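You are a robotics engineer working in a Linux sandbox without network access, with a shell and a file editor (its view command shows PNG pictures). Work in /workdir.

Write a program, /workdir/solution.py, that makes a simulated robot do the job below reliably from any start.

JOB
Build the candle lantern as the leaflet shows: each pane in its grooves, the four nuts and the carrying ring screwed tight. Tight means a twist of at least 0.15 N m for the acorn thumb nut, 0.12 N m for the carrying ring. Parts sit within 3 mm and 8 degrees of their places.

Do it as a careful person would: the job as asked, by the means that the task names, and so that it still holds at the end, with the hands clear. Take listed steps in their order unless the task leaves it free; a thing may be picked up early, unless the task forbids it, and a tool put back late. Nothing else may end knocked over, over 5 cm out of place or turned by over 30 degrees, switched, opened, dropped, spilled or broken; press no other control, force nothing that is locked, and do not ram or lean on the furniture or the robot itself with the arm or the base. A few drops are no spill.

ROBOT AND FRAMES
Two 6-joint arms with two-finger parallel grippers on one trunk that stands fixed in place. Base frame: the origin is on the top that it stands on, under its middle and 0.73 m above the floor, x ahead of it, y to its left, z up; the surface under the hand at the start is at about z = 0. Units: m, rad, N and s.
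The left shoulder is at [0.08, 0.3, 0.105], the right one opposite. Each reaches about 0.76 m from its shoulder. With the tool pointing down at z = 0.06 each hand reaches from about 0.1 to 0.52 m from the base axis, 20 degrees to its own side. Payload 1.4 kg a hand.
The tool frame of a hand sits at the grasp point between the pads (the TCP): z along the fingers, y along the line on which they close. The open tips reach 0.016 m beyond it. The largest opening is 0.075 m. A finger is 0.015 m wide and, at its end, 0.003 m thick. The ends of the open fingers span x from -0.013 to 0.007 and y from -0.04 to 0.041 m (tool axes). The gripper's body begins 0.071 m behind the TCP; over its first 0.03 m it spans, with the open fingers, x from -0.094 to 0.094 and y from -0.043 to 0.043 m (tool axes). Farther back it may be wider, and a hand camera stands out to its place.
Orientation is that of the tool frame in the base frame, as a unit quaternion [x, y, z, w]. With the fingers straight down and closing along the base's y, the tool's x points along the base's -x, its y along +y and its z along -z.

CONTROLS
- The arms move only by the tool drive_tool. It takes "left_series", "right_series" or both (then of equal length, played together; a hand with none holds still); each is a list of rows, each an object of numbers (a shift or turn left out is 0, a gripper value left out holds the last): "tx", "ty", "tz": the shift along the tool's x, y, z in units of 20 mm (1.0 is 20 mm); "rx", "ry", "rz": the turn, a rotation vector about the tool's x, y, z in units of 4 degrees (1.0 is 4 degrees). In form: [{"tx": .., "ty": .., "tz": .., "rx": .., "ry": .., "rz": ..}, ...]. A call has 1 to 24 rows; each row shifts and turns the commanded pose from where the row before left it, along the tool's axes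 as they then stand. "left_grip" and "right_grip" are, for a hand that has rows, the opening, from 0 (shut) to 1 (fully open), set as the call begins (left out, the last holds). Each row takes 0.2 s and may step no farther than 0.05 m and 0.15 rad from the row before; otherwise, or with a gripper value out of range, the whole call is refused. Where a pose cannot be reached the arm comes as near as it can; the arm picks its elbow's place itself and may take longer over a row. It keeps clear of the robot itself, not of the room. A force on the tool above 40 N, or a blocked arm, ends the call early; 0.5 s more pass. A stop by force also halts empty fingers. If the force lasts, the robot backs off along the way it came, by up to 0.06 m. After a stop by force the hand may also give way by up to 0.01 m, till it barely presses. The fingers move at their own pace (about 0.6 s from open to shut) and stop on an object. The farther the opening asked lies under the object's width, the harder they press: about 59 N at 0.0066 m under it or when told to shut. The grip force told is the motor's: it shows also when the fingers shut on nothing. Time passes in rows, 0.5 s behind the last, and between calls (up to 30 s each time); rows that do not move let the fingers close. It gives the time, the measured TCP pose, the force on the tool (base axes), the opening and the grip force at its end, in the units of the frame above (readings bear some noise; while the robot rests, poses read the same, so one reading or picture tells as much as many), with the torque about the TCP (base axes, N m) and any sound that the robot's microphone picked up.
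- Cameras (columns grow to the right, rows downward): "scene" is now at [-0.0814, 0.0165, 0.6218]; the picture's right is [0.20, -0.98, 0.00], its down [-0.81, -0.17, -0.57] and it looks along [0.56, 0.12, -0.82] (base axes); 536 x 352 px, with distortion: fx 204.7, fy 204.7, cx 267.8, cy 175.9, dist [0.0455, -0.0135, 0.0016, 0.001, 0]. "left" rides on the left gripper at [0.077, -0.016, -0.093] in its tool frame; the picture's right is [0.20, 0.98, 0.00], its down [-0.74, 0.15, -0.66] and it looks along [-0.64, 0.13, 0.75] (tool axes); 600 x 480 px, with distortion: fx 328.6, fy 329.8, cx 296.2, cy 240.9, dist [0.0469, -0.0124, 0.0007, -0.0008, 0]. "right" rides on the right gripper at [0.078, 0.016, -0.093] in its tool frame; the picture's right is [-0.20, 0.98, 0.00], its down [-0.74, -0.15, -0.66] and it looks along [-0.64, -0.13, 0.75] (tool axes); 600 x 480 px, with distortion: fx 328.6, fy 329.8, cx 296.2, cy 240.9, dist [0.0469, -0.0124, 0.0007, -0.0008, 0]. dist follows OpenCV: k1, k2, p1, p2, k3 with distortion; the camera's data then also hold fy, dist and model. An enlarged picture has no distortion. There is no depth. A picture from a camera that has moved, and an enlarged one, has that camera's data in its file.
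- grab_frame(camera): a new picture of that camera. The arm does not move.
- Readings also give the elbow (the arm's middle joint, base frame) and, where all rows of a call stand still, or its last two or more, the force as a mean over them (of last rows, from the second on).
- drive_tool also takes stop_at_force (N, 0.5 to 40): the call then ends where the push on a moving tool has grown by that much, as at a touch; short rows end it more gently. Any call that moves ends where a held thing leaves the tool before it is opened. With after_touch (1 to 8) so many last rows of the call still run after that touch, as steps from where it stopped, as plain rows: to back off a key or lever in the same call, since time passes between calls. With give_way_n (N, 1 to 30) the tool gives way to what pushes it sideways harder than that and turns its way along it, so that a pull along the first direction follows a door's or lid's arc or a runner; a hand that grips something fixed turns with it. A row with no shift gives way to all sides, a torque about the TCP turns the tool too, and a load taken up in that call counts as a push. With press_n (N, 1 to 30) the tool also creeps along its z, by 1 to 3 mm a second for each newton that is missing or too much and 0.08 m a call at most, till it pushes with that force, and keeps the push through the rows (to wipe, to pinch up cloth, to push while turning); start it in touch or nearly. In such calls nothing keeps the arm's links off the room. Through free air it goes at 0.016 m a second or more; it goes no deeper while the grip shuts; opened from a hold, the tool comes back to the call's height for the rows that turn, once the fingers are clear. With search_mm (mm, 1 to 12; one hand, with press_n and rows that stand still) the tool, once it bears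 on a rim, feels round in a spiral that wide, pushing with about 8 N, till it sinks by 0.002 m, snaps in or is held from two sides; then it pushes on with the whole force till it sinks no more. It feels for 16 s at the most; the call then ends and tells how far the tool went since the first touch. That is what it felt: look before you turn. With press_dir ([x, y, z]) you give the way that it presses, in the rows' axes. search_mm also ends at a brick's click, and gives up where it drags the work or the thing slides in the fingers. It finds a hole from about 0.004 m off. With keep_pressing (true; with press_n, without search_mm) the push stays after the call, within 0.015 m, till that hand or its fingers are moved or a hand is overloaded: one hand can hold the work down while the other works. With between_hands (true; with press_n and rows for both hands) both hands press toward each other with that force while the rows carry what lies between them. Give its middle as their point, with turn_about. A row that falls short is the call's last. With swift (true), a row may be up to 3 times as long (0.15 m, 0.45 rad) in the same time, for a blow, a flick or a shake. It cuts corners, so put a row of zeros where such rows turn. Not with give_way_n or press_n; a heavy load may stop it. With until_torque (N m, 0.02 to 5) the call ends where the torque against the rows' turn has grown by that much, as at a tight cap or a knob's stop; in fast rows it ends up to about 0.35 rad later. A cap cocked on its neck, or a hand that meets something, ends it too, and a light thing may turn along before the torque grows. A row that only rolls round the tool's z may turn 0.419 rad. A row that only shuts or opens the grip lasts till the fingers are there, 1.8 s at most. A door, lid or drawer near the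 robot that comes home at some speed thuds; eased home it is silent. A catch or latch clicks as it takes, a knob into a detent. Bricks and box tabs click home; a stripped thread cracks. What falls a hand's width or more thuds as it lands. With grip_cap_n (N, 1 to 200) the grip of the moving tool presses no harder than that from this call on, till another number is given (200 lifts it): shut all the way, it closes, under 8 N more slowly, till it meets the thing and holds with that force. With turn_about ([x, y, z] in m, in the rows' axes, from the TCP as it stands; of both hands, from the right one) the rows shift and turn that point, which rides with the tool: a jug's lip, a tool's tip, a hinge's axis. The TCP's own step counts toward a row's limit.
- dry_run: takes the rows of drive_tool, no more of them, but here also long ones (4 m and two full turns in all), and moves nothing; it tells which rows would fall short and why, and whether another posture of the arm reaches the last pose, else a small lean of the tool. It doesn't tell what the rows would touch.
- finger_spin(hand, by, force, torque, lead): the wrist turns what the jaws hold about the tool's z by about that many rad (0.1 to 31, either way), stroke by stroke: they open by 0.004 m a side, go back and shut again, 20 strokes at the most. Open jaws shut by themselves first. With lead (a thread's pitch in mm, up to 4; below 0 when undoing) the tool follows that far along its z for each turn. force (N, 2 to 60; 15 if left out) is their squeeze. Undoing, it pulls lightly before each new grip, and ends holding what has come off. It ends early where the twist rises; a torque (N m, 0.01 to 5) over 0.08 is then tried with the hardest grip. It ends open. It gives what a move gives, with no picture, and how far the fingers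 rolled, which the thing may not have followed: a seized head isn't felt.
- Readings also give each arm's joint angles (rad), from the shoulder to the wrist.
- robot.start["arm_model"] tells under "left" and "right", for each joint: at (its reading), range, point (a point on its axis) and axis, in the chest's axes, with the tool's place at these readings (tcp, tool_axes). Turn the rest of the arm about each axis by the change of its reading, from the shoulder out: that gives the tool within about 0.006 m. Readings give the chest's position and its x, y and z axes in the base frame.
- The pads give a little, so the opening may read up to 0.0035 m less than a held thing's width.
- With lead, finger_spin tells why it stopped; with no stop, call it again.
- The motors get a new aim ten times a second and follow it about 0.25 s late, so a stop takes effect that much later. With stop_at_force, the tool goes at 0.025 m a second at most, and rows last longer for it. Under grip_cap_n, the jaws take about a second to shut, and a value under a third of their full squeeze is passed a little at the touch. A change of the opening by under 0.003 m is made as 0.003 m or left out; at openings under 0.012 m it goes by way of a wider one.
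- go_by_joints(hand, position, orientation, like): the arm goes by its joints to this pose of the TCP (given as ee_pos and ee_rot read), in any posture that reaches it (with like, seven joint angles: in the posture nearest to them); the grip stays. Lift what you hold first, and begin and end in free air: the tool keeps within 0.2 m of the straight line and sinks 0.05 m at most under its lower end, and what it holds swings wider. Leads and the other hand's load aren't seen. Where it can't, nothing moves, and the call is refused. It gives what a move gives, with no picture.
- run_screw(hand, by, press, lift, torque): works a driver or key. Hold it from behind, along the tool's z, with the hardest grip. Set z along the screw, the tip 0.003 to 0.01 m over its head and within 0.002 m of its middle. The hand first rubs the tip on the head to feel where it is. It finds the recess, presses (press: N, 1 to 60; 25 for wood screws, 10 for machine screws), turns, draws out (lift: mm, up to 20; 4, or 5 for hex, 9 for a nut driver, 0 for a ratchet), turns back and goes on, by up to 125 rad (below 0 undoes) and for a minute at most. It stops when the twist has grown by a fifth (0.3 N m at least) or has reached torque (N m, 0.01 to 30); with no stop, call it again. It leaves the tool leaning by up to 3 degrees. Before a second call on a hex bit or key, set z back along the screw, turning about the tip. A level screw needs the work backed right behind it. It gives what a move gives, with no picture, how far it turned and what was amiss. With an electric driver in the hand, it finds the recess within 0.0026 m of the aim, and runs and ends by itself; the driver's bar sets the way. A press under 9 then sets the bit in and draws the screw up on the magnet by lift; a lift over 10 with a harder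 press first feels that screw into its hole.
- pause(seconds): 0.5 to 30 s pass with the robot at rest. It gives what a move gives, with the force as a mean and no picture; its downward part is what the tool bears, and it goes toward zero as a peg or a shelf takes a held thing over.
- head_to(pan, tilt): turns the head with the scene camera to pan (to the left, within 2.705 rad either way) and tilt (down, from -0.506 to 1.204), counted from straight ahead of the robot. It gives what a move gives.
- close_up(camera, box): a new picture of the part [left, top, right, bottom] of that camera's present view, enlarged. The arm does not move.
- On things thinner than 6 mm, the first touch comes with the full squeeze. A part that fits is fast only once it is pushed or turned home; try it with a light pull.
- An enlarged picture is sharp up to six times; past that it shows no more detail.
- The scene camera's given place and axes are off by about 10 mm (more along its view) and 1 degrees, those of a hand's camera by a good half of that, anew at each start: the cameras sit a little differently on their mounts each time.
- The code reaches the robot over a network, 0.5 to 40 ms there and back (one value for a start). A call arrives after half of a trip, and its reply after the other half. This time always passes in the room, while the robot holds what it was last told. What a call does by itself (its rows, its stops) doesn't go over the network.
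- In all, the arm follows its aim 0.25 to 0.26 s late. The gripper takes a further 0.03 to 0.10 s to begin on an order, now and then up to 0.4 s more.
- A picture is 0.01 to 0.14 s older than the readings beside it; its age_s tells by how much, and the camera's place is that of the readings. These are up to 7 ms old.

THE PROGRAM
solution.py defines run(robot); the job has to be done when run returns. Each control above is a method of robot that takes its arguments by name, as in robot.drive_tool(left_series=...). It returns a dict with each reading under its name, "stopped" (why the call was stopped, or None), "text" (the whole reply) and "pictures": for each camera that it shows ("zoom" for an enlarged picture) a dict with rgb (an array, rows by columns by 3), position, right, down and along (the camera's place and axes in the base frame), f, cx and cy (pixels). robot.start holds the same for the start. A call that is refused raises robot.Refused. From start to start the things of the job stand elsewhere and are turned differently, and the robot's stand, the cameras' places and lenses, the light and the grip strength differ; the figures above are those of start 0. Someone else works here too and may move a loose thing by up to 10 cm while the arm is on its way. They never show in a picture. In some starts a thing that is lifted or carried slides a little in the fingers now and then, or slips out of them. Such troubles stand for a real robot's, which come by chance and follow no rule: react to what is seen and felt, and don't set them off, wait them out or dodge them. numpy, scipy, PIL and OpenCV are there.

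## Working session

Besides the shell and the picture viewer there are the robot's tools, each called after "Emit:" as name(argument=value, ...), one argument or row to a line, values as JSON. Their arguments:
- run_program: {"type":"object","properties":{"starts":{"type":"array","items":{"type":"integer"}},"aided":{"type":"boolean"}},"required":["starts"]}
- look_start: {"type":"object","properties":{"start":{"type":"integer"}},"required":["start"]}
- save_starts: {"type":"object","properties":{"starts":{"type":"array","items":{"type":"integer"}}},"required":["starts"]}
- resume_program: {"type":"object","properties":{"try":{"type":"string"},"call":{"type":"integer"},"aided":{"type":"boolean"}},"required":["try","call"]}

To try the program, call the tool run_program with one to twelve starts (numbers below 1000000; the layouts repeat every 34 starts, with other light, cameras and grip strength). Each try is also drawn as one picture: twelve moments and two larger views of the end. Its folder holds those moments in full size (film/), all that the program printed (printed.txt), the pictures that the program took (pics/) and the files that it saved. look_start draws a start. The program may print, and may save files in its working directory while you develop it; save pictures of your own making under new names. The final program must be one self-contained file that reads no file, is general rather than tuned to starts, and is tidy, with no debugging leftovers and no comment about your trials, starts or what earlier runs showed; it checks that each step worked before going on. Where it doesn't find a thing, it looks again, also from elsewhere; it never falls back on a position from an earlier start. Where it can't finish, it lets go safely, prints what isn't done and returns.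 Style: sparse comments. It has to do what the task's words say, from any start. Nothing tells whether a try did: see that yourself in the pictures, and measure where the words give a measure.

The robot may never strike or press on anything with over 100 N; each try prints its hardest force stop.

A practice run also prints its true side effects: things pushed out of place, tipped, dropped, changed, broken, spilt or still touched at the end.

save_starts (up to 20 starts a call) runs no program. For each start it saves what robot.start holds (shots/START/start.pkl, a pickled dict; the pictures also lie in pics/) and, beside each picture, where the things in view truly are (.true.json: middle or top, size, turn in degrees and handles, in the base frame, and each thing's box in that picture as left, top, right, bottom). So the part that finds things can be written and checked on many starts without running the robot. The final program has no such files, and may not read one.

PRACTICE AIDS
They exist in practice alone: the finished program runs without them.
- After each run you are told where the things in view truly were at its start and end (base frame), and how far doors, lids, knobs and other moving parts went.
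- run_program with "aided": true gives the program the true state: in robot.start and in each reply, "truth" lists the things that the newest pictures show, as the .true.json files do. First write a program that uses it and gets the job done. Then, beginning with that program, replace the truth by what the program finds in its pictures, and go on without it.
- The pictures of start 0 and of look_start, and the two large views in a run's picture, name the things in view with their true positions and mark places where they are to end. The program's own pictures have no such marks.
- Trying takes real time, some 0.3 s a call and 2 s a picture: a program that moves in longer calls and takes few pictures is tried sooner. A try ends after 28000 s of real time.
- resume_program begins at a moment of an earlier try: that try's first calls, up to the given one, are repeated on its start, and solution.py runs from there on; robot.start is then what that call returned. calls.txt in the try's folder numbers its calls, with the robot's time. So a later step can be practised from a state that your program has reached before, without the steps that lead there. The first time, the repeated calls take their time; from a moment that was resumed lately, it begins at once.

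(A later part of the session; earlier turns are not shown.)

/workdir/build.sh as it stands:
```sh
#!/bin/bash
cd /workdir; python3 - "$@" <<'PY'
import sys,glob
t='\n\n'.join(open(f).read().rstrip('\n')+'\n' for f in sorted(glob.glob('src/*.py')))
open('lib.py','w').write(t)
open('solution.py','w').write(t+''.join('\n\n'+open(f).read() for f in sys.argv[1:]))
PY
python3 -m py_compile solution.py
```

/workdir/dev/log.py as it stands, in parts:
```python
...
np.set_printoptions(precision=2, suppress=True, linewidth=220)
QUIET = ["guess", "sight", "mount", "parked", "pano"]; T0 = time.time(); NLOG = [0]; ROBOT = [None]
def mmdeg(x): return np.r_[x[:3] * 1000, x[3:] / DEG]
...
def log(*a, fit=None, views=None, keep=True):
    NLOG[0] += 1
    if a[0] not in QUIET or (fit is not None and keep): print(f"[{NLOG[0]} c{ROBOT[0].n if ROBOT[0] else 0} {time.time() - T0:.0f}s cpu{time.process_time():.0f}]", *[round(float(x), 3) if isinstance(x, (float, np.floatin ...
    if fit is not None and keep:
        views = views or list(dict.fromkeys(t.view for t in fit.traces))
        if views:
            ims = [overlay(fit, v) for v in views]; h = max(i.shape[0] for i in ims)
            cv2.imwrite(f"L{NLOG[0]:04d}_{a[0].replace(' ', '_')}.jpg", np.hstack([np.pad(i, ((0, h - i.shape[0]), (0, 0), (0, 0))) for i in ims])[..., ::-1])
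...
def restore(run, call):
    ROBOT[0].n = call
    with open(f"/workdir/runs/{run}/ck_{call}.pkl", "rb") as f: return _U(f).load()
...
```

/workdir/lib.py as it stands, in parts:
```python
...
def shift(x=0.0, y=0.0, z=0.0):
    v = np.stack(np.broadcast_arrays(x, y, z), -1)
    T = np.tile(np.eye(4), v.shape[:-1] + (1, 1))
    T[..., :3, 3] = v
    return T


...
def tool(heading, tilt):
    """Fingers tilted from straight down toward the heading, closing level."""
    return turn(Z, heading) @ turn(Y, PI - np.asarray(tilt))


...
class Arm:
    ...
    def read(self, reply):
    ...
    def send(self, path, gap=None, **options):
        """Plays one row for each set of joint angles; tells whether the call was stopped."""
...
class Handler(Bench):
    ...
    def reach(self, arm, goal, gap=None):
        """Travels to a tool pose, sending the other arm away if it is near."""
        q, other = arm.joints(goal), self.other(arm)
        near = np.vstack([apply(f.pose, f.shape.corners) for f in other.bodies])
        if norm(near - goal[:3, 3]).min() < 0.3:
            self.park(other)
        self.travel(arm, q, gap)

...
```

Emit:
resume_program(
  try="016_start10",
  call=59,
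)

```text
start 10: the program ran to its end; ended at 210 s after 130 calls; force stops 0; side effects: none; picture: runs/017_start10/film.png
truly, at the start (base frame, m): lantern base middle [0.268, -0.002, 0.079], turned -8.0 degrees; candle socket middle [0.192, 0.197, 0.018], turned -44.0 degrees; wax candle middle [0.294, -0.186, 0.032], turned -51.0 degrees; grooved corner post middle [0.424, 0.173, 0.01], turned -105.0 degrees; amber pane middle [0.39, -0.264, 0.067], turned -129.0 degrees; grooved corner post middle [0.338, 0.228, 0.01], turned -93.0 degrees; amber pane middle [0.427, -0.294, 0.067], turned -129.0 degrees; grooved corner post middle [0.277, 0.311, 0.01], turned -91.0 degrees; amber pane middle [0.455, -0.317, 0.067], turned -129.0 degrees; grooved corner post middle [0.231, 0.391, 0.01], turned -121.0 degrees; amber pane middle [0.488, -0.343, 0.067], turned -129.0 degrees; lantern roof middle [0.442, 0.009, 0.037], turned -169.0 degrees; acorn thumb nut middle [0.501, -0.128, 0.015], turned -146.0 degrees; acorn thumb nut middle [0.23, -0.118, 0.015], turned -79.0 degrees; acorn thumb nut middle [0.555, -0.136, 0.015], turned 123.0 degrees; acorn thumb nut middle [0.351, -0.111, 0.015], turned 69.0 degrees
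truly, at the end (base frame, m): lantern base middle [0.268, -0.002, 0.079], turned -8.0 degrees; candle socket middle [0.268, -0.003, 0.036], turned -113.0 degrees; wax candle middle [0.268, -0.002, 0.07], turned -69.0 degrees; grooved corner post middle [0.424, 0.173, 0.01], turned -105.0 degrees; amber pane middle [0.39, -0.264, 0.067], turned -129.0 degrees; grooved corner post middle [0.338, 0.228, 0.01], turned -93.0 degrees; amber pane middle [0.427, -0.294, 0.067], turned -129.0 degrees; grooved corner post middle [0.277, 0.311, 0.01], turned -91.0 degrees; amber pane middle [0.455, -0.317, 0.067], turned -129.0 degrees; grooved corner post middle [0.231, 0.391, 0.01], turned -121.0 degrees; amber pane middle [0.488, -0.343, 0.067], turned -129.0 degrees; lantern roof middle [0.442, 0.009, 0.037], turned -169.0 degrees; acorn thumb nut middle [0.501, -0.128, 0.015], turned -146.0 degrees; acorn thumb nut middle [0.23, -0.118, 0.015], turned -79.0 degrees; acorn thumb nut middle [0.555, -0.136, 0.015], turned 123.0 degrees; acorn thumb nut middle [0.351, -0.111, 0.015], turned 69.0 degrees
1  0.01  0.   -0.    0.    0.  ] [ 0.37 -0.    0.76 -0.02 -0.06  0.01]
[24 c129 168s cpu3] locate candle 0.912 [-0.18  0.13 -0.    0.   -0.    0.01] [-0.18 -0.07 -0.1   0.03 -0.01 -0.02]
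[25 c138 175s cpu3] at grip [ 0.25 -0.18  0.02  0.05 -0.26  0.18]
[26 c139 176s cpu3] gripped candle 33.9 25.2
[27 c147 188s cpu3] inspect candle [np.float64(0.89), np.float64(0.91), np.float64(0.91), np.float64(0.88)] [-0.25  0.2  -0.37 -0.19 -0.09  0.09] [-0.53  0.32  1.07  0.08  0.14  0.  ] [ 0.02  0.11 -0.   -0.03  0.12 -0.01]
[28 c147 188s cpu3] miss [ 0.38 -0.54 -1.16  0.2  -0.07  0.1 ]
[29 c154 197s cpu3] inspect candle [np.float64(0.9), np.float64(0.89), np.float64(0.88), np.float64(0.85)] [ 0.22  0.01  0.06  0.03 -0.29 -0.03] [-0.37  0.71  0.39 -0.03 -0.15 -0.15] [-0.19  0.04  0.01 -0.03  0.03 -0.03]
[30 c154 197s cpu3] miss [ 0.2  -0.25 -1.5  -0.01 -0.23  0.23]
[31 c161 203s cpu3] inspect candle [np.float64(0.92), np.float64(0.89), np.float64(0.87), np.float64(0.86)] [-0.05 -0.03  0.04 -0.03  0.07  0.02] [ 0.13  0.18 -0.05  0.   -0.1  -0.02] [ 0.01  0.04  0.   -0.01  0.    0.  ]
[32 c161 203s cpu4] miss [ 0.43 -1.04 -1.19  0.1  -0.16  0.21]
[33 c167 209s cpu4] inspect candle [np.float64(0.9), np.float64(0.89), np.float64(0.87), np.float64(0.86)] [-0.14  0.01  0.03  0.02  0.16 -0.02] [-0.1  -0.41 -0.16  0.04  0.    0.07] [ 0.04  0.11  0.   -0.01  0.01 -0.  ]
[34 c167 209s cpu4] miss [-0.98 -1.37 -1.19  0.07  0.18  0.14]
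[35 c173 214s cpu4] inspect candle [np.float64(0.92), np.float64(0.89), np.float64(0.88), np.float64(0.86)] [-0.05 -0.03  0.12 -0.05  0.1   0.03] [ 0.04  0.8  -0.27 -0.08  0.13 -0.05] [-0.05 -0.16  0.   -0.02  0.   -0.  ]
[36 c173 214s cpu4] miss [-0.12 -0.69 -0.5   0.07  0.22 -0.06]
[37 c179 220s cpu4] inspect candle [np.float64(0.92), np.float64(0.89), np.float64(0.85), np.float64(0.85)] [ 0.28  0.05 -0.26  0.04 -0.36 -0.04] [-0.07 -0.01  0.22  0.08 -0.14 -0.06] [-0.02  0.09  0.   -0.    0.    0.02]
[38 c179 220s cpu4] miss [-0.01 -1.33 -0.55  0.13 -0.63  0.32]
[39 c185 225s cpu4] inspect candle [np.float64(0.89), np.float64(0.89), np.float64(0.88), np.float64(0.85)] [-0.28 -0.01  0.22 -0.    0.38 -0.01] [ 0.05 -0.99 -0.17  0.03  0.03  0.16] [ 0.12  0.13  0.   -0.01  0.    0.02]
[40 c185 225s cpu4] miss [ 0.02 -2.26 -0.42 -0.08  0.33  0.05]
[41 c186 227s cpu4] lowered 9.0 [-0.57  0.88  8.54  0.08  0.14  0.26] [2.6 4.8 1.7] None
[42 c187 229s cpu4] lowered -4.0 [-0.02  0.48 -0.76 -0.   -0.34  0.19] [-0.4  0.5  8.3] None
CHECKPOINT candle call 189
```

```bash
cd /workdir && python3 - <<'EOF'
s=open('dev/log.py').read()
s=s.replace("QUIET = [","np.set_printoptions(legacy='1.25')\nQUIET = [",1)
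open('dev/log.py','w').write(s)
EOF
grep -v inspect runs/017_start10/printed.txt | head -16 | cut -c1-170; cat > dev/r4.py <<'EOF'
@guarded
def run(robot):
    b = restore("017_start10", 189); arm = b.right; L = []
    goal = b.base.pose @ shift(z=0.23); goal = shift(*goal[:3, 3]) @ tool(0.9, 0.7)
    b.reach(arm, goal); q0 = arm.aim.copy()
    def step(q, rows=1):
        arm.send(np.tile(q, (rows, 1))); L.append((q - q0, arm.q - q0, robot.last["clock"], arm.force))
    step(q0); step(q0, 10)
    for s in [1, 2, 3, 4, 6, 8, 10, 12, 10, 8, 6, 4, 2, 0, -2, -4, -6, -8, -10, -12, -12, 0, 12, 0]: step(q0 + s * 1e-3 * np.array([1, 1, 1, 2, 2, 2]))
    for amp in (1, 1, -1):
        t = np.arange(12); arm.send(q0 + (amp * (-1.0) ** (t // 2) * (1 - t / 11))[:, None] * 1e-2 * np.array([1, 1, 1, 2, 2, 2])); L.append((0 * q0, arm.q - q0, robot.last["clock"], arm.force))
    for a, q, t, f in L: print(f"{t:.1f} {a[0] * 1e3:4.0f}", (q * 1e3).round(1), (q - a).__mul__(1e3).round(1), f)
    print(robot.last["text"])
EOF
./build.sh dev/log.py dev/r4.py
```

```text
[1 c59 76s cpu1] plan socket 0.779 left
[2 c62 82s cpu1] locate socket 0.956 [-0.4  -0.66 -0.    0.    0.   -0.04] [-0.14  0.06 -0.17  0.01 -0.06 -0.01]
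[3 c64 84s cpu1] locate socket 0.965 [ 0.19  0.01 -0.    0.   -0.   -0.04] [ 0.05 -0.   -0.12  0.02  0.03 -0.01]
[4 c71 89s cpu1] at grip [-0.    0.24 -0.48  0.07 -0.22 -0.14]
[5 c72 90s cpu1] gripped socket 41.3 21.2
[7 c80 103s cpu1] miss [ 0.19 -0.19 -1.12 -0.25  0.2   0.37]
[9 c87 114s cpu1] miss [ 0.2  -0.77  0.54  0.11 -0.39 -0.29]
[11 c94 120s cpu2] miss [ 0.09 -2.04  1.08 -0.21  0.   -0.1 ]
[13 c100 127s cpu2] miss [ 0.4  -0.52  0.59 -0.2   0.06  0.35]
[15 c106 133s cpu2] miss [ 0.59 -0.8   1.55 -0.25 -0.2   0.17]
[17 c112 139s cpu2] miss [ 0.9  -0.85  0.55 -0.15 -0.17  0.01]
[19 c118 145s cpu2] miss [ 0.45 -1.03 -0.14  0.17  0.08  0.  ]
[20 c119 147s cpu2] lowered 3.0 [-0.1   1.4   3.22  0.46  0.06  0.13] [ 0.4 -0.2  0.4] None
[21 c120 148s cpu2] lowered -4.0 [ 0.19  0.97 -1.78  0.59  0.11  0.05] [0.7 0.5 7.8] None
CHECKPOINT socket call 122
[22 c122 153s cpu2] plan candle 1.063 right
```

Emit:
resume_program(
  try="017_start10",
  call=189,
)

```text
start 10: the program ran to its end; ended at 242 s after 30 calls; force stops 0; side effects: none; picture: runs/018_start10/film.png
truly, at the start (base frame, m): lantern base middle [0.268, -0.002, 0.079], turned -8.0 degrees; candle socket middle [0.192, 0.197, 0.018], turned -44.0 degrees; wax candle middle [0.294, -0.186, 0.032], turned -51.0 degrees; grooved corner post middle [0.424, 0.173, 0.01], turned -105.0 degrees; amber pane middle [0.39, -0.264, 0.067], turned -129.0 degrees; grooved corner post middle [0.338, 0.228, 0.01], turned -93.0 degrees; amber pane middle [0.427, -0.294, 0.067], turned -129.0 degrees; grooved corner post middle [0.277, 0.311, 0.01], turned -91.0 degrees; amber pane middle [0.455, -0.317, 0.067], turned -129.0 degrees; grooved corner post middle [0.231, 0.391, 0.01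], turned -121.0 degrees; amber pane middle [0.488, -0.343, 0.067], turned -129.0 degrees; lantern roof middle [0.442, 0.009, 0.037], turned -169.0 degrees; acorn thumb nut middle [0.501, -0.128, 0.015], turned -146.0 degrees; acorn thumb nut middle [0.23, -0.118, 0.015], turned -79.0 degrees; acorn thumb nut middle [0.555, -0.136, 0.015], turned 123.0 degrees; acorn thumb nut middle [0.351, -0.111, 0.015], turned 69.0 degrees
truly, at the end (base frame, m): lantern base middle [0.268, -0.002, 0.079], turned -8.0 degrees; candle socket middle [0.268, -0.003, 0.036], turned -113.0 degrees; wax candle middle [0.268, -0.002, 0.07], turned -69.0 degrees; grooved corner post middle [0.424, 0.173, 0.01], turned -105.0 degrees; amber pane middle [0.39, -0.264, 0.067], turned -129.0 degrees; grooved corner post middle [0.338, 0.228, 0.01], turned -93.0 degrees; amber pane middle [0.427, -0.294, 0.067], turned -129.0 degrees; grooved corner post middle [0.277, 0.311, 0.01], turned -91.0 degrees; amber pane middle [0.455, -0.317, 0.067], turned -129.0 degrees; grooved corner post middle [0.231, 0.391, 0.01], turned -121.0 degrees; amber pane middle [0.488, -0.343, 0.067], turned -129.0 degrees; lantern roof middle [0.442, 0.009, 0.037], turned -169.0 degrees; acorn thumb nut middle [0.23, -0.118, 0.015], turned -79.0 degrees; acorn thumb nut middle [0.555, -0.136, 0.015], turned 123.0 degrees; acorn thumb nut middle [0.351, -0.111, 0.015], turned 69.0 degrees; carrying ring middle [0.41, -0.121, 0.029], turned 103.0 degrees
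 -3.8  4.1  5.3  3.7] [-1.2 -2.9 -2.6]
222.3    8 [ 7.7 12.   4.6 21.6 13.5 17.7] [-0.3  4.  -3.4  5.6 -2.5  1.7] [-2.7 -1.2 -5.2]
223.1    6 [12.2  7.9  6.1 13.8 19.8 19.4] [6.2 1.9 0.1 1.8 7.8 7.4] [1.4 2.1 1.6]
223.8    4 [ 5.8  6.2  2.2 10.1  8.1 13.5] [ 1.8  2.2 -1.8  2.1  0.1  5.5] [-1.1 -1.2 -3.2]
224.6    2 [5.8 4.5 0.  7.1 6.4 5.4] [ 3.8  2.5 -2.   3.1  2.4  1.4] [-2.4 -3.6 -5.3]
225.4    0 [3.7 2.4 0.9 1.3 2.4 5.7] [3.7 2.4 0.9 1.3 2.4 5.7] [-2.2 -3.9 -3.8]
226.2   -2 [ 2.1 -1.6  0.5 -3.5  0.1 -4.9] [ 4.1  0.4  2.5  0.5  4.1 -0.9] [-0.6 -3.3 -3.3]
226.9   -4 [-3.7 -2.2 -7.2 -2.  -5.6 -4.6] [ 0.3  1.8 -3.2  6.   2.4  3.4] [-1.   1.4  0. ]
227.8   -6 [ -1.2  -5.8  -7.1 -10.5  -5.1 -10.3] [ 4.8  0.2 -1.1  1.5  6.9  1.7] [-2.2 -4.  -5.1]
228.5   -8 [ -4.3  -6.4 -11.3 -11.8  -8.2 -11.1] [ 3.7  1.6 -3.3  4.2  7.8  4.9] [0.2 1.6 1.4]
229.2  -10 [ -9.4  -9.2  -9.4 -18.1 -17.6 -15.3] [0.6 0.8 0.6 1.9 2.4 4.7] [-0.9  1.6 -3.7]
229.9  -12 [-11.5 -11.4 -12.4 -23.  -20.4 -21.2] [ 0.5  0.6 -0.4  1.   3.6  2.8] [-2.  -0.2 -3.2]
230.7  -12 [-11.8 -11.2 -12.6 -23.  -20.7 -21.4] [ 0.2  0.8 -0.6  1.   3.3  2.6] [-1.5 -0.7 -2.5]
231.4    0 [-1.2  1.3 -2.1 -0.2 -6.2  0.3] [-1.2  1.3 -2.1 -0.2 -6.2  0.3] [-1.2 -3.7 -2.5]
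232.1   12 [12.3 11.6 10.5 23.2 21.3 25.2] [ 0.3 -0.4 -1.5 -0.8 -2.7  1.2] [-0.4 -3.2 -3.3]
232.9    0 [-1.   5.6 -7.9  8.4 -0.1  6.9] [-1.   5.6 -7.9  8.4 -0.1  6.9] [-1.  -1.4 -2.2]
235.8    0 [ 1.6  0.9  0.3 -0.6  2.5  2.5] [ 1.6  0.9  0.3 -0.6  2.5  2.5] [1.8 3.1 4.4]
238.7    0 [ 1.9  1.7  0.9 -1.9  2.7  2.7] [ 1.9  1.7  0.9 -1.9  2.7  2.7] [1.4 2.1 2. ]
241.7    0 [ 0.5 -2.6  5.4 -1.4  1.7 -3. ] [ 0.5 -2.6  5.4 -1.4  1.7 -3. ] [1.6 2.6 1.6]
clock: 241.7
left_ee_pos: [-0.2158, 0.6823, 0.2299]
left_ee_rot: [0.831, -0.422, -0.324, -0.165]
left_ft_force: [0.2, -0.2, -0.1]
left_ft_torque: [0.03, -0.02, 0.07]
left_finger_gap: 0.0525
left_finger_force: 0.1
left_joint angles: [-2.196, 0.318, 0.0, 1.169, 0.913, 1.574, 0.005]
left_elbow: [-0.0002, 0.383, 0.3559]
right_ee_pos: [0.2611, 0.0112, 0.2445]
right_ee_rot: [-0.415, 0.827, 0.177, 0.335]
right_ft_force: [1.6, 2.6, 1.6]
right_ft_torque: [-0.04, 0.05, 0.0]
right_finger_gap: 0.0458
right_finger_force: 0.0
right_joint angles: [1.007, -0.099, 0.0, 1.592, 0.873, 1.609, 0.061]
right_elbow: [0.0569, -0.3049, 0.3681]
right joints allow a turn about the tool's z of: [2.094, -2.094]
chest position: [-0.0, 0.0, 0.1053]
chest axes: [[1.0, 0.0, 0.0], [0.0, 1.0, 0.0], [0.0, 0.0, 1.0]]
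head pan, tilt: [0.0, 1.049]
```

```bash
cd /workdir && head -30 runs/018_start10/printed.txt | cut -c1-150; sed -n '60,135p' runs/017_start10/calls.txt | head -12 | cut -c1-200
```

```text
212.5    0 [ 0.3 -2.7  5.6  0.   1.   2.8] [ 0.3 -2.7  5.6  0.   1.   2.8] [1.7 2.4 1.6]
215.0    0 [ 0.3 -2.7  5.6  0.   1.   2.8] [ 0.3 -2.7  5.6  0.   1.   2.8] [1.3 1.9 2.5]
215.8    1 [2.7 0.3 2.5 3.  2.6 2.7] [ 1.7 -0.7  1.5  1.   0.6  0.7] [1.7 3.5 4.2]
216.5    2 [2.2 1.9 6.  2.3 1.3 0.9] [ 0.2 -0.1  4.  -1.7 -2.7 -3.1] [1.3 1.8 1.4]
217.2    3 [5.2 1.2 7.6 0.6 8.3 7.9] [ 2.2 -1.8  4.6 -5.4  2.3  1.9] [ 1.3 -0.4 -0.2]
218.0    4 [ 6.3  2.6  7.6  5.4 10.   7.5] [ 2.3 -1.4  3.6 -2.6  2.  -0.5] [-0.9 -2.7 -1.8]
218.7    6 [ 7.  11.2  0.7 14.1  9.6 15.3] [ 1.   5.2 -5.3  2.1 -2.4  3.3] [-0.9 -2.6 -2.4]
219.4    8 [ 7.1  5.9 12.  12.9  9.6 16.5] [-0.9 -2.1  4.  -3.1 -6.4  0.5] [1.6 1.6 2.3]
220.2   10 [10.9  7.4 15.8 14.6 18.2 19. ] [ 0.9 -2.6  5.8 -5.4 -1.8 -1. ] [2.9 3.1 2.9]
220.9   12 [14.9 13.1 11.8 21.8 28.9 25. ] [ 2.9  1.1 -0.2 -2.2  4.9  1. ] [-0.4 -3.3 -1.8]
221.6   10 [13.4 12.1  6.2 24.1 25.3 23.7] [ 3.4  2.1 -3.8  4.1  5.3  3.7] [-1.2 -2.9 -2.6]
222.3    8 [ 7.7 12.   4.6 21.6 13.5 17.7] [-0.3  4.  -3.4  5.6 -2.5  1.7] [-2.7 -1.2 -5.2]
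223.1    6 [12.2  7.9  6.1 13.8 19.8 19.4] [6.2 1.9 0.1 1.8 7.8 7.4] [1.4 2.1 1.6]
223.8    4 [ 5.8  6.2  2.2 10.1  8.1 13.5] [ 1.8  2.2 -1.8  2.1  0.1  5.5] [-1.1 -1.2 -3.2]
224.6    2 [5.8 4.5 0.  7.1 6.4 5.4] [ 3.8  2.5 -2.   3.1  2.4  1.4] [-2.4 -3.6 -5.3]
225.4    0 [3.7 2.4 0.9 1.3 2.4 5.7] [3.7 2.4 0.9 1.3 2.4 5.7] [-2.2 -3.9 -3.8]
226.2   -2 [ 2.1 -1.6  0.5 -3.5  0.1 -4.9] [ 4.1  0.4  2.5  0.5  4.1 -0.9] [-0.6 -3.3 -3.3]
226.9   -4 [-3.7 -2.2 -7.2 -2.  -5.6 -4.6] [ 0.3  1.8 -3.2  6.   2.4  3.4] [-1.   1.4  0. ]
227.8   -6 [ -1.2  -5.8  -7.1 -10.5  -5.1 -10.3] [ 4.8  0.2 -1.1  1.5  6.9  1.7] [-2.2 -4.  -5.1]
228.5   -8 [ -4.3  -6.4 -11.3 -11.8  -8.2 -11.1] [ 3.7  1.6 -3.3  4.2  7.8  4.9] [0.2 1.6 1.4]
229.2  -10 [ -9.4  -9.2  -9.4 -18.1 -17.6 -15.3] [0.6 0.8 0.6 1.9 2.4 4.7] [-0.9  1.6 -3.7]
229.9  -12 [-11.5 -11.4 -12.4 -23.  -20.4 -21.2] [ 0.5  0.6 -0.4  1.   3.6  2.8] [-2.  -0.2 -3.2]
230.7  -12 [-11.8 -11.2 -12.6 -23.  -20.7 -21.4] [ 0.2  0.8 -0.6  1.   3.3  2.6] [-1.5 -0.7 -2.5]
231.4    0 [-1.2  1.3 -2.1 -0.2 -6.2  0.3] [-1.2  1.3 -2.1 -0.2 -6.2  0.3] [-1.2 -3.7 -2.5]
232.1   12 [12.3 11.6 10.5 23.2 21.3 25.2] [ 0.3 -0.4 -1.5 -0.8 -2.7  1.2] [-0.4 -3.2 -3.3]
232.9    0 [-1.   5.6 -7.9  8.4 -0.1  6.9] [-1.   5.6 -7.9  8.4 -0.1  6.9] [-1.  -1.4 -2.2]
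235.8    0 [ 1.6  0.9  0.3 -0.6  2.5  2.5] [ 1.6  0.9  0.3 -0.6  2.5  2.5] [1.8 3.1 4.4]
238.7    0 [ 1.9  1.7  0.9 -1.9  2.7  2.7] [ 1.9  1.7  0.9 -1.9  2.7  2.7] [1.4 2.1 2. ]
241.7    0 [ 0.5 -2.6  5.4 -1.4  1.7 -3. ] [ 0.5 -2.6  5.4 -1.4  1.7 -3. ] [1.6 2.6 1.6]
clock: 241.7
60 99.3 s drive_tool
61 100.0 s drive_tool
62 100.0 s close_up
63 101.2 s drive_tool
64 101.3 s close_up
65 102.0 s drive_tool
66 102.8 s drive_tool
67 104.1 s drive_tool
68 104.8 s drive_tool
69 105.6 s drive_tool
70 106.3 s drive_tool
71 107.1 s drive_tool
```

```bash
cd /workdir && wc -l src/*.py dev/*.py && cat build.sh && cat src/10_geom.py src/20_shapes.py
```

```text
   140 src/10_geom.py
   227 src/20_shapes.py
   259 src/30_vision.py
    38 src/35_kin.py
   264 src/40_arm.py
   169 src/50_detect.py
   223 src/60_bench.py
   197 src/70_handle.py
    23 src/80_job.py
     4 dev/b1.py
    23 dev/b2.py
    23 dev/b3.py
    21 dev/c1.py
    33 dev/c2.py
    33 dev/c3.py
    18 dev/c4.py
     7 dev/c5.py
    35 dev/c6.py
    26 dev/d0.py
    21 dev/d1.py
    13 dev/d2.py
     8 dev/d3.py
    36 dev/e1.py
    17 dev/e2.py
    17 dev/e3.py
    10 dev/f1.py
    56 dev/f2.py
    60 dev/log.py
    23 dev/p1.py
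    18 dev/r1.py
     6 dev/r2.py
     7 dev/r3.py
    13 dev/r4.py
    25 dev/t1.py
    18 dev/t2.py
    51 dev/util.py
  2162 total
#!/bin/bash
cd /workdir; python3 - "$@" <<'PY'
import sys,glob
t='\n\n'.join(open(f).read().rstrip('\n')+'\n' for f in sorted(glob.glob('src/*.py')))
open('lib.py','w').write(t)
open('solution.py','w').write(t+''.join('\n\n'+open(f).read() for f in sys.argv[1:]))
PY
python3 -m py_compile solution.py
"""Builds the candle lantern: socket, candle, posts, panes, roof, nuts, ring.

Every part has a shape model whose outline is fitted to the pictures. The arms
are calibrated against the lantern base, and each part is lined up by sight
before it is lowered into its place.
"""
import functools
import itertools
import os

os.environ.setdefault("OMP_NUM_THREADS", "1")
os.environ.setdefault("OPENBLAS_NUM_THREADS", "1")

import cv2
import numpy as np
from scipy.spatial import ConvexHull
from scipy.spatial.distance import cdist
from scipy.spatial.transform import Rotation

cv2.setNumThreads(1)
PI = np.pi
DEG = PI / 180
MM = 0.001
X, Y, Z = 0, 1, 2


class Trouble(Exception):
    """A step did not work out."""


# ---------------------------------------------------------------- geometry

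def turn(axis, angle):
    angle = np.asarray(angle, float)
    T = np.zeros(angle.shape + (4, 4))
    i, j = (axis + 1) % 3, (axis + 2) % 3
    T[..., axis, axis] = T[..., 3, 3] = 1
    T[..., i, i] = T[..., j, j] = np.cos(angle)
    T[..., j, i] = np.sin(angle)
    T[..., i, j] = -T[..., j, i]
    return T


def shift(x=0.0, y=0.0, z=0.0):
    v = np.stack(np.broadcast_arrays(x, y, z), -1)
    T = np.tile(np.eye(4), v.shape[:-1] + (1, 1))
    T[..., :3, 3] = v
    return T


def inv(T):
    out = np.zeros_like(T)
    out[..., :3, :3] = np.swapaxes(T[..., :3, :3], -1, -2)
    out[..., :3, 3:] = -out[..., :3, :3] @ T[..., :3, 3:]
    out[..., 3, 3] = 1
    return out


def apply(T, points):
    return np.asarray(points) @ np.swapaxes(T[..., :3, :3], -1, -2) + (T[..., None, :3, 3] if T.ndim > 2 else T[:3, 3])


def from_twist(x):
    x = np.asarray(x, float)
    T = shift(x[..., 0], x[..., 1], x[..., 2])
    T[..., :3, :3] = Rotation.from_rotvec(x[..., 3:].reshape(-1, 3)).as_matrix().reshape(x.shape[:-1] + (3, 3))
    return T


def to_twist(T):
    turns = Rotation.from_matrix(T[..., :3, :3].reshape(-1, 3, 3)).as_rotvec()
    return np.concatenate([T[..., :3, 3], turns.reshape(T.shape[:-2] + (3,))], -1)


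def between(A, B, t):
    """Poses on the straight way from A to B."""
    return A @ from_twist(np.multiply.outer(t, to_twist(inv(A) @ B)))


def flat(x, y, yaw=0.0, z=0.0):
    return shift(x, y, z) @ turn(Z, yaw)


def yaw_of(T):
    return np.arctan2(T[..., 1, 0], T[..., 0, 0])


def lean_of(T):
    return np.arccos(np.clip(T[..., 2, 2], -1, 1))


def wrap(angle, period=2 * PI):
    return (angle + period / 2) % period - period / 2


def norm(v):
    return np.sqrt(np.sum(np.square(v), -1))


def unit(v):
    return v / (norm(v)[..., None] + 1e-12)


def grid(*axes):
    return [a.ravel() for a in np.meshgrid(*axes, indexing="ij")]


def degrees(first, last, step):
    return np.arange(first, last + step / 2, step) * DEG


def spread(x, y, z, rx, ry, rz):
    """Standard deviations of a pose, given in mm and degrees."""
    return np.array([x * MM, y * MM, z * MM, rx * DEG, ry * DEG, rz * DEG])


def tool(heading, tilt):
    """Fingers tilted from straight down toward the heading, closing level."""
    return turn(Z, heading) @ turn(Y, PI - np.asarray(tilt))


class Frame:
    def __init__(self, name, T=None, parent=None, shape=None):
        self.name, self.parent, self.shape = name, parent, shape
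        self.T = np.eye(4) if T is None else T

    @property
    def pose(self):
        return self.T if self.parent is None else self.parent.pose @ self.T

    def put(self, pose):
        self.T = pose if self.parent is None else inv(self.parent.pose) @ pose

    def attach(self, parent):
        pose = self.pose
        self.parent = parent
        self.put(pose)

    def under(self, frame):
        return self is frame or (self.parent is not None and self.parent.under(frame))
# ------------------------------------------------------------------ shapes

NOTHING, DARK, BRASS, COPPER, STEEL, SILVER, WAX, AMBER, WOOD, PAPER = range(10)
MAX_PLANES = 14
FAR = 0.025

ROD_AT, ROD_TOP, FLOOR, RIM = 0.052, 0.157, 0.018, 0.022
POST_HALF, POST_LENGTH = 0.01, 0.125
PANE_HALF, PANE_HEIGHT = 0.0465, 0.123
ROOF_PLATE, ROOF_CAP, STUD_TOP = 0.003, 0.061, 0.073
CUP_FLOOR, CUP_TOP, PEG_TOP = 0.02, 0.036, 0.028
HOOP_AT, HOOP_RADIUS, HOOP_HALF = 0.036, 0.021, 0.0045
SLOTS = [shift(0, y, 0.006) for y in (-0.063, -0.021, 0.021, 0.063)]
CORNERS = [flat(0, 0, k * PI / 2) @ shift(-ROD_AT, -ROD_AT) for k in range(4)]
SIDES = [flat(0, 0, k * PI / 2) @ shift(0, -ROD_AT) for k in range(4)]


class Shape:
    """Convex solids, the edges that can form their outline, and surface points."""

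    def __init__(self, spacing=0.004):
        self.spacing = spacing
        self.edges = np.zeros((0, 13))
        self.cones = []
        self.planes = np.zeros((0, MAX_PLANES, 4))
        self.stuff = np.zeros(0, int)
        self.hulls = []
        self.cloud = np.zeros((0, 3))

    def solid(self, corners, stuff, outline=True, cloud=True):
        corners = np.asarray(corners, float)
        hull = ConvexHull(corners)
        planes = hull.equations[np.unique(hull.equations.round(5) + 0.0, axis=0, return_index=True)[1]]
        self.planes = np.r_[self.planes, [planes[np.arange(MAX_PLANES) % len(planes)]]]
        self.stuff = np.r_[self.stuff, stuff]
        self.hulls.append(corners)
        for i, j in zip(*np.nonzero(hull.neighbors > np.arange(len(hull.simplices))[:, None])):
            n1, n2 = hull.equations[i, :3], hull.equations[hull.neighbors[i, j], :3]
            if outline and n1 @ n2 < 0.999:
                self.line(*corners[np.delete(hull.simplices[i], j)], n1, n2, stuff)
        for a, b, c in corners[hull.simplices] if cloud else ():
            a, b, c = min(((a, b, c), (b, c, a), (c, a, b)), key=lambda p: -norm(p[1] - p[2]))
            s, t = grid(*(np.linspace(0, 1, int(norm(p - a) / 0.011) + 2) for p in (b, c)))
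            self.cloud = np.r_[self.cloud, (a + np.outer(s, b - a) + np.outer(t, c - a))[s + t < 1.001]]
        self.cloud = np.unique(self.cloud.round(4), axis=0)
        return self

    def box(self, xs, ys, zs, stuff, **options):
        return self.solid(list(itertools.product(xs, ys, zs)), stuff, **options)

    def line(self, a, b, n1, n2, stuff):
        count = max(2, int(norm(b - a) / self.spacing))
        t = (np.arange(count) + 0.5) / count
        rest = np.tile(np.r_[unit(b - a), n1, n2, stuff], (count, 1))
        self.edges = np.r_[self.edges, np.c_[a + np.outer(t, b - a), rest]]

    def lathe(self, profile, stuff, T=np.eye(4), outline=True, hollow=False):
        """A turned body; the profile is (radius, height) in mm, with the material on its left."""
        p = np.array(profile, float) * MM
        step = np.diff(p, axis=0)
        normal = unit(np.c_[step[:, 1], -step[:, 0]])

        def circle(r, z, count):
            a = 2 * PI * np.arange(count) / count
            return np.c_[r * np.cos(a), r * np.sin(a), np.full(count, z)]

        for (r0, z0), (r1, z1), n in zip(p, p[1:], normal):
            if z1 > z0 and not hollow:
                self.solid(apply(T, np.r_[circle(r0, z0, 12), circle(r1, z1, 12)]), stuff, False, False)
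            if z1 > z0 and outline:
                self.cones.append((T, r0, z0, r1, z1, n, stuff))
            for t in np.linspace(0, 1, int(np.hypot(r1 - r0, z1 - z0) / 0.008) + 2)[1:]:
                r = r0 + t * (r1 - r0)
                self.cloud = np.r_[self.cloud, apply(T, circle(r, z0 + t * (z1 - z0), int(r * 700) + 3))]
        for (r, z), n1, n2 in zip(p[1:], normal, normal[1:]):
            if outline and n1[0] * n2[1] - n1[1] * n2[0] > 0:
                count = max(12, int(2 * PI * r / self.spacing))
                parts = [np.cross([0, 0, 1], circle(1, 0, count)), circle(*n1, count), circle(*n2, count)]
                rows = [apply(T, circle(r, z, count))] + [v @ T[:3, :3].T for v in parts] + [np.full(count, stuff)]
                self.edges = np.r_[self.edges, np.column_stack(rows)]
        return self

    def outline(self, eye):
        """Rows of point, tangent, outward direction and material, as seen from the eye."""
        e = self.edges
        facing = [np.sum((eye - e[:, :3]) * e[:, k:k + 3], 1) > 0 for k in (6, 9)]
        e = e[facing[0] != facing[1]]
        rows = [np.c_[e[:, :6], e[:, 6:9] + e[:, 9:12], e[:, 12]]]
        for T, r0, z0, r1, z1, n, stuff in self.cones:
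            x, y, z = T[:3, :3].T @ (eye - T[:3, 3])
            cosine = (n[0] * r0 + n[1] * (z0 - z)) / (n[0] * np.hypot(x, y) + 1e-9)
            count = int(np.hypot(r1 - r0, z1 - z0) / self.spacing + 0.6)
            if abs(cosine) < 1 and count:
                t = np.tile((np.arange(count) + 0.5) / count, 2)
                a = np.arctan2(y, x) + np.repeat([-1, 1], count) * np.arccos(cosine)
                r, c, s, one = r0 + t * (r1 - r0), np.cos(a), np.sin(a), np.ones(2 * count)
                along = unit(np.c_[(r1 - r0) * c, (r1 - r0) * s, (z1 - z0) * one])
                out = np.c_[n[0] * c, n[0] * s, n[1] * one]
                point = apply(T, np.c_[r * c, r * s, z0 + t * (z1 - z0)])
                rows.append(np.c_[point, along @ T[:3, :3].T, out @ T[:3, :3].T, stuff * one])
        return np.vstack(rows)

    def corners(self):
        points = np.vstack(self.hulls)
        return points[ConvexHull(points).vertices]

    def core(self):
        """The middle of the largest solid of the main material."""
        main = [hull for hull, stuff in zip(self.hulls, self.stuff) if stuff == self.stuff[0]]
        return max(main, key=lambda hull: ConvexHull(hull).volume).mean(0)

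    def field(self):
        low, high = self.corners.min(0) - FAR - 0.003, self.corners.max(0) + FAR + 0.003
        cell = (np.prod(high - low) / 4e5) ** (1 / 3)
        x, y, z = np.meshgrid(*(np.arange(a, b + cell, cell, np.float32) for a, b in zip(low, high)),
                              indexing="ij", sparse=True)
        values = FAR
        for planes in self.planes.astype(np.float32):
            heights = (a * x + b * y + (c * z + d) for a, b, c, d in np.unique(planes, axis=0))
            values = np.minimum(values, functools.reduce(np.maximum, heights))
        return low, cell, values.astype(np.float16)

    def distance(self, points):
        low, cell, values = self.field
        index = np.clip(np.rint((points - low) / cell).astype(np.int32), 0, np.array(values.shape, np.int32) - 1)
        return values[index[..., 0], index[..., 1], index[..., 2]].astype(float)

    def nearest(self, poses, points):
        """For each pose of the shape, its distance from the points, up to FAR."""
        centre = (self.corners.min(0) + self.corners.max(0)) / 2
        radius = norm(self.corners - centre).max() + FAR
        out = np.full(len(poses), FAR)
        for first in range(0, len(poses), 150):
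            T = poses[first:first + 150]
            centres = T[:, :3, :3] @ centre + T[:, :3, 3]
            near = points[np.all((points > centres.min(0) - radius) & (points < centres.max(0) + radius), 1)]
            i, j = np.nonzero(cdist(centres, near, "sqeuclidean") < radius ** 2)
            if len(i):
                local = np.einsum("kji,kj->ki", T[i, :3, :3], near[j] - T[i, :3, 3])
                starts = np.flatnonzero(np.diff(i, prepend=-1))
                out[first + i[starts]] = np.minimum.reduceat(self.distance(local), starts)
        return out


def base_shape():
    s = Shape(0.005).box((-0.0658, 0.0658), (-0.0658, 0.0658), (0.01, RIM), DARK)
    s.lathe([(4, 18), (4, 26), (2.8, 28), (0, 28)], DARK, outline=False)
    for T in CORNERS:
        s.spacing = 0.008
        s.lathe([(2.75, 18), (2.75, 144)], STEEL, T)
        s.spacing = 0.002
        s.lathe([(2.95, 144), (2.95, 155.8), (1.75, 157), (0, 157)], SILVER, T)
    return s


def roof_shape():
    s = Shape().box((-0.066, 0.066), (-0.066, 0.066), (0, ROOF_PLATE), COPPER)
    s.lathe([(49, 3), (17.2, 36), (17.2, 58), (20, 58), (20, 61), (0, 61)], COPPER)
    s.spacing = 0.002
    return s.lathe([(2.8, 61), (2.8, 72), (1.8, 73), (0, 73)], SILVER)


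def ring_shape():
    s = Shape(0.002).lathe([(0, 0), (13, 0), (13, 12), (7, 18), (0, 18)], DARK)
    hoop = shift(z=HOOP_AT) @ turn(X, PI / 2)
    s.lathe([(18, -4.5), (21, -4.5), (21, 4.5), (15.5, 4.5), (15.5, -4.5), (18, -4.5)], DARK, hoop, hollow=True)
    for k in range(8):
        corners = [(r * np.cos(a), r * np.sin(a), z) for r in (0.016, 0.021) for a in (k * PI / 4, (k + 1) * PI / 4)
                   for z in (-HOOP_HALF, HOOP_HALF)]
        s.solid(apply(hoop, corners), DARK, False, False)
    return s


def finger_shape(side):
    """The pad lies at y = 0. Each level gives z, the x of the two edges and the thickness."""
    levels = np.array([(16, 4.8, -5.8, 2.3), (14, 5.7, -7.8, 2.6), (6, 5.9, -15.3, 3.9), (-12, 6.1, -28.6, 6.8),
                       (-24, 6.3, -36.6, 11.4), (-55, 6.3, -90, 28), (-71, 6.3, -95, 28)]) * MM
    s = Shape(0.0015)
    for pair in zip(levels, levels[1:]):
        s.solid([(x, side * (y + 0.00033), z) for z, *xs, thick in pair for x in xs for y in (0, thick)], DARK)
    z, lengthwise = s.edges[:, 2], abs(s.edges[:, 5]) > 0.3
    s.edges = s.edges[(lengthwise | (z > 0.0159)) & (z > -0.023)]
    return s


def plain(*boxes):
    s = Shape()
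    for box in boxes:
        s.box(*(np.array(box).reshape(3, 2) * MM), DARK, outline=False)
    return s


def strut(s, a, b, half):
    corners = [np.add(end, d) for end in (a, b) for d in itertools.product((-half, half), repeat=3)]
    return s.solid(corners, DARK, outline=False)


def hand_shape(side):
    s = plain((-94, 7, -43, 43, -90, -71), (-94, -70, -20, 20, -110, -90))
    s.lathe([(30, -196), (30, -90)], DARK, shift(-0.044), outline=False)
    camera = 0.083, -0.017 * side, -0.104
    return strut(strut(s, camera, camera, 0.016), (-0.02, 0, -0.118), (0.07, -0.015 * side, -0.108), 0.005)


FINGERS = {side: finger_shape(side) for side in (1, -1)}
HANDS = {side: hand_shape(side) for side in (1, -1)}
ARM_LINKS = {1: plain((-32, 32, -38, 38, -32, 298)),
             2: plain((-90, -30, -36, 36, -20, 277), (-60, 34, -48, 48, -34, 34)),
             3: plain((-35, 35, -40, 40, -35, 40), (-90, 40, -35, 35, 40, 108))}
PEDESTAL = plain((-45, 50, -48, 48, -105, 35), (-38, 38, -112, 112, -105, -100))
MAST = strut(Shape(), (-0.012, 0, 0.01), (-0.13, 0, 0.62), 0.04)
SHAPES = {
    "base": base_shape(),
    "socket": Shape(0.002).lathe([(0, 0), (13, 0), (13, 17), (27, 17), (27, 20), (21, 20), (21, 36), (0, 36)], BRASS),
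    "candle": Shape(0.003).lathe([(0, 0), (15.6, 0), (17.4, 2), (17.4, 62), (15.6, 64), (0, 64)], WAX)
    .lathe([(1, 64), (1, 72)], DARK, outline=False),
    "post": Shape(0.003).box((-POST_HALF, POST_HALF), (-POST_HALF, POST_HALF), (0, POST_LENGTH), DARK),
    "pane": Shape().box((-PANE_HALF, PANE_HALF), (-0.0015, 0.0015), (0, PANE_HEIGHT), AMBER),
    "rack": Shape(0.006).box((-0.06, 0.06), (-0.085, 0.085), (0, 0.03), WOOD),
    "roof": roof_shape(),
    "nut": Shape(0.0012).lathe([(0, 0), (9.05, 0), (9.05, 5), (11.05, 7), (11.05, 19.3), (6.1, 26), (2.5, 28.7),
                                (0, 29)], BRASS),
    "ring": ring_shape(),
}
```

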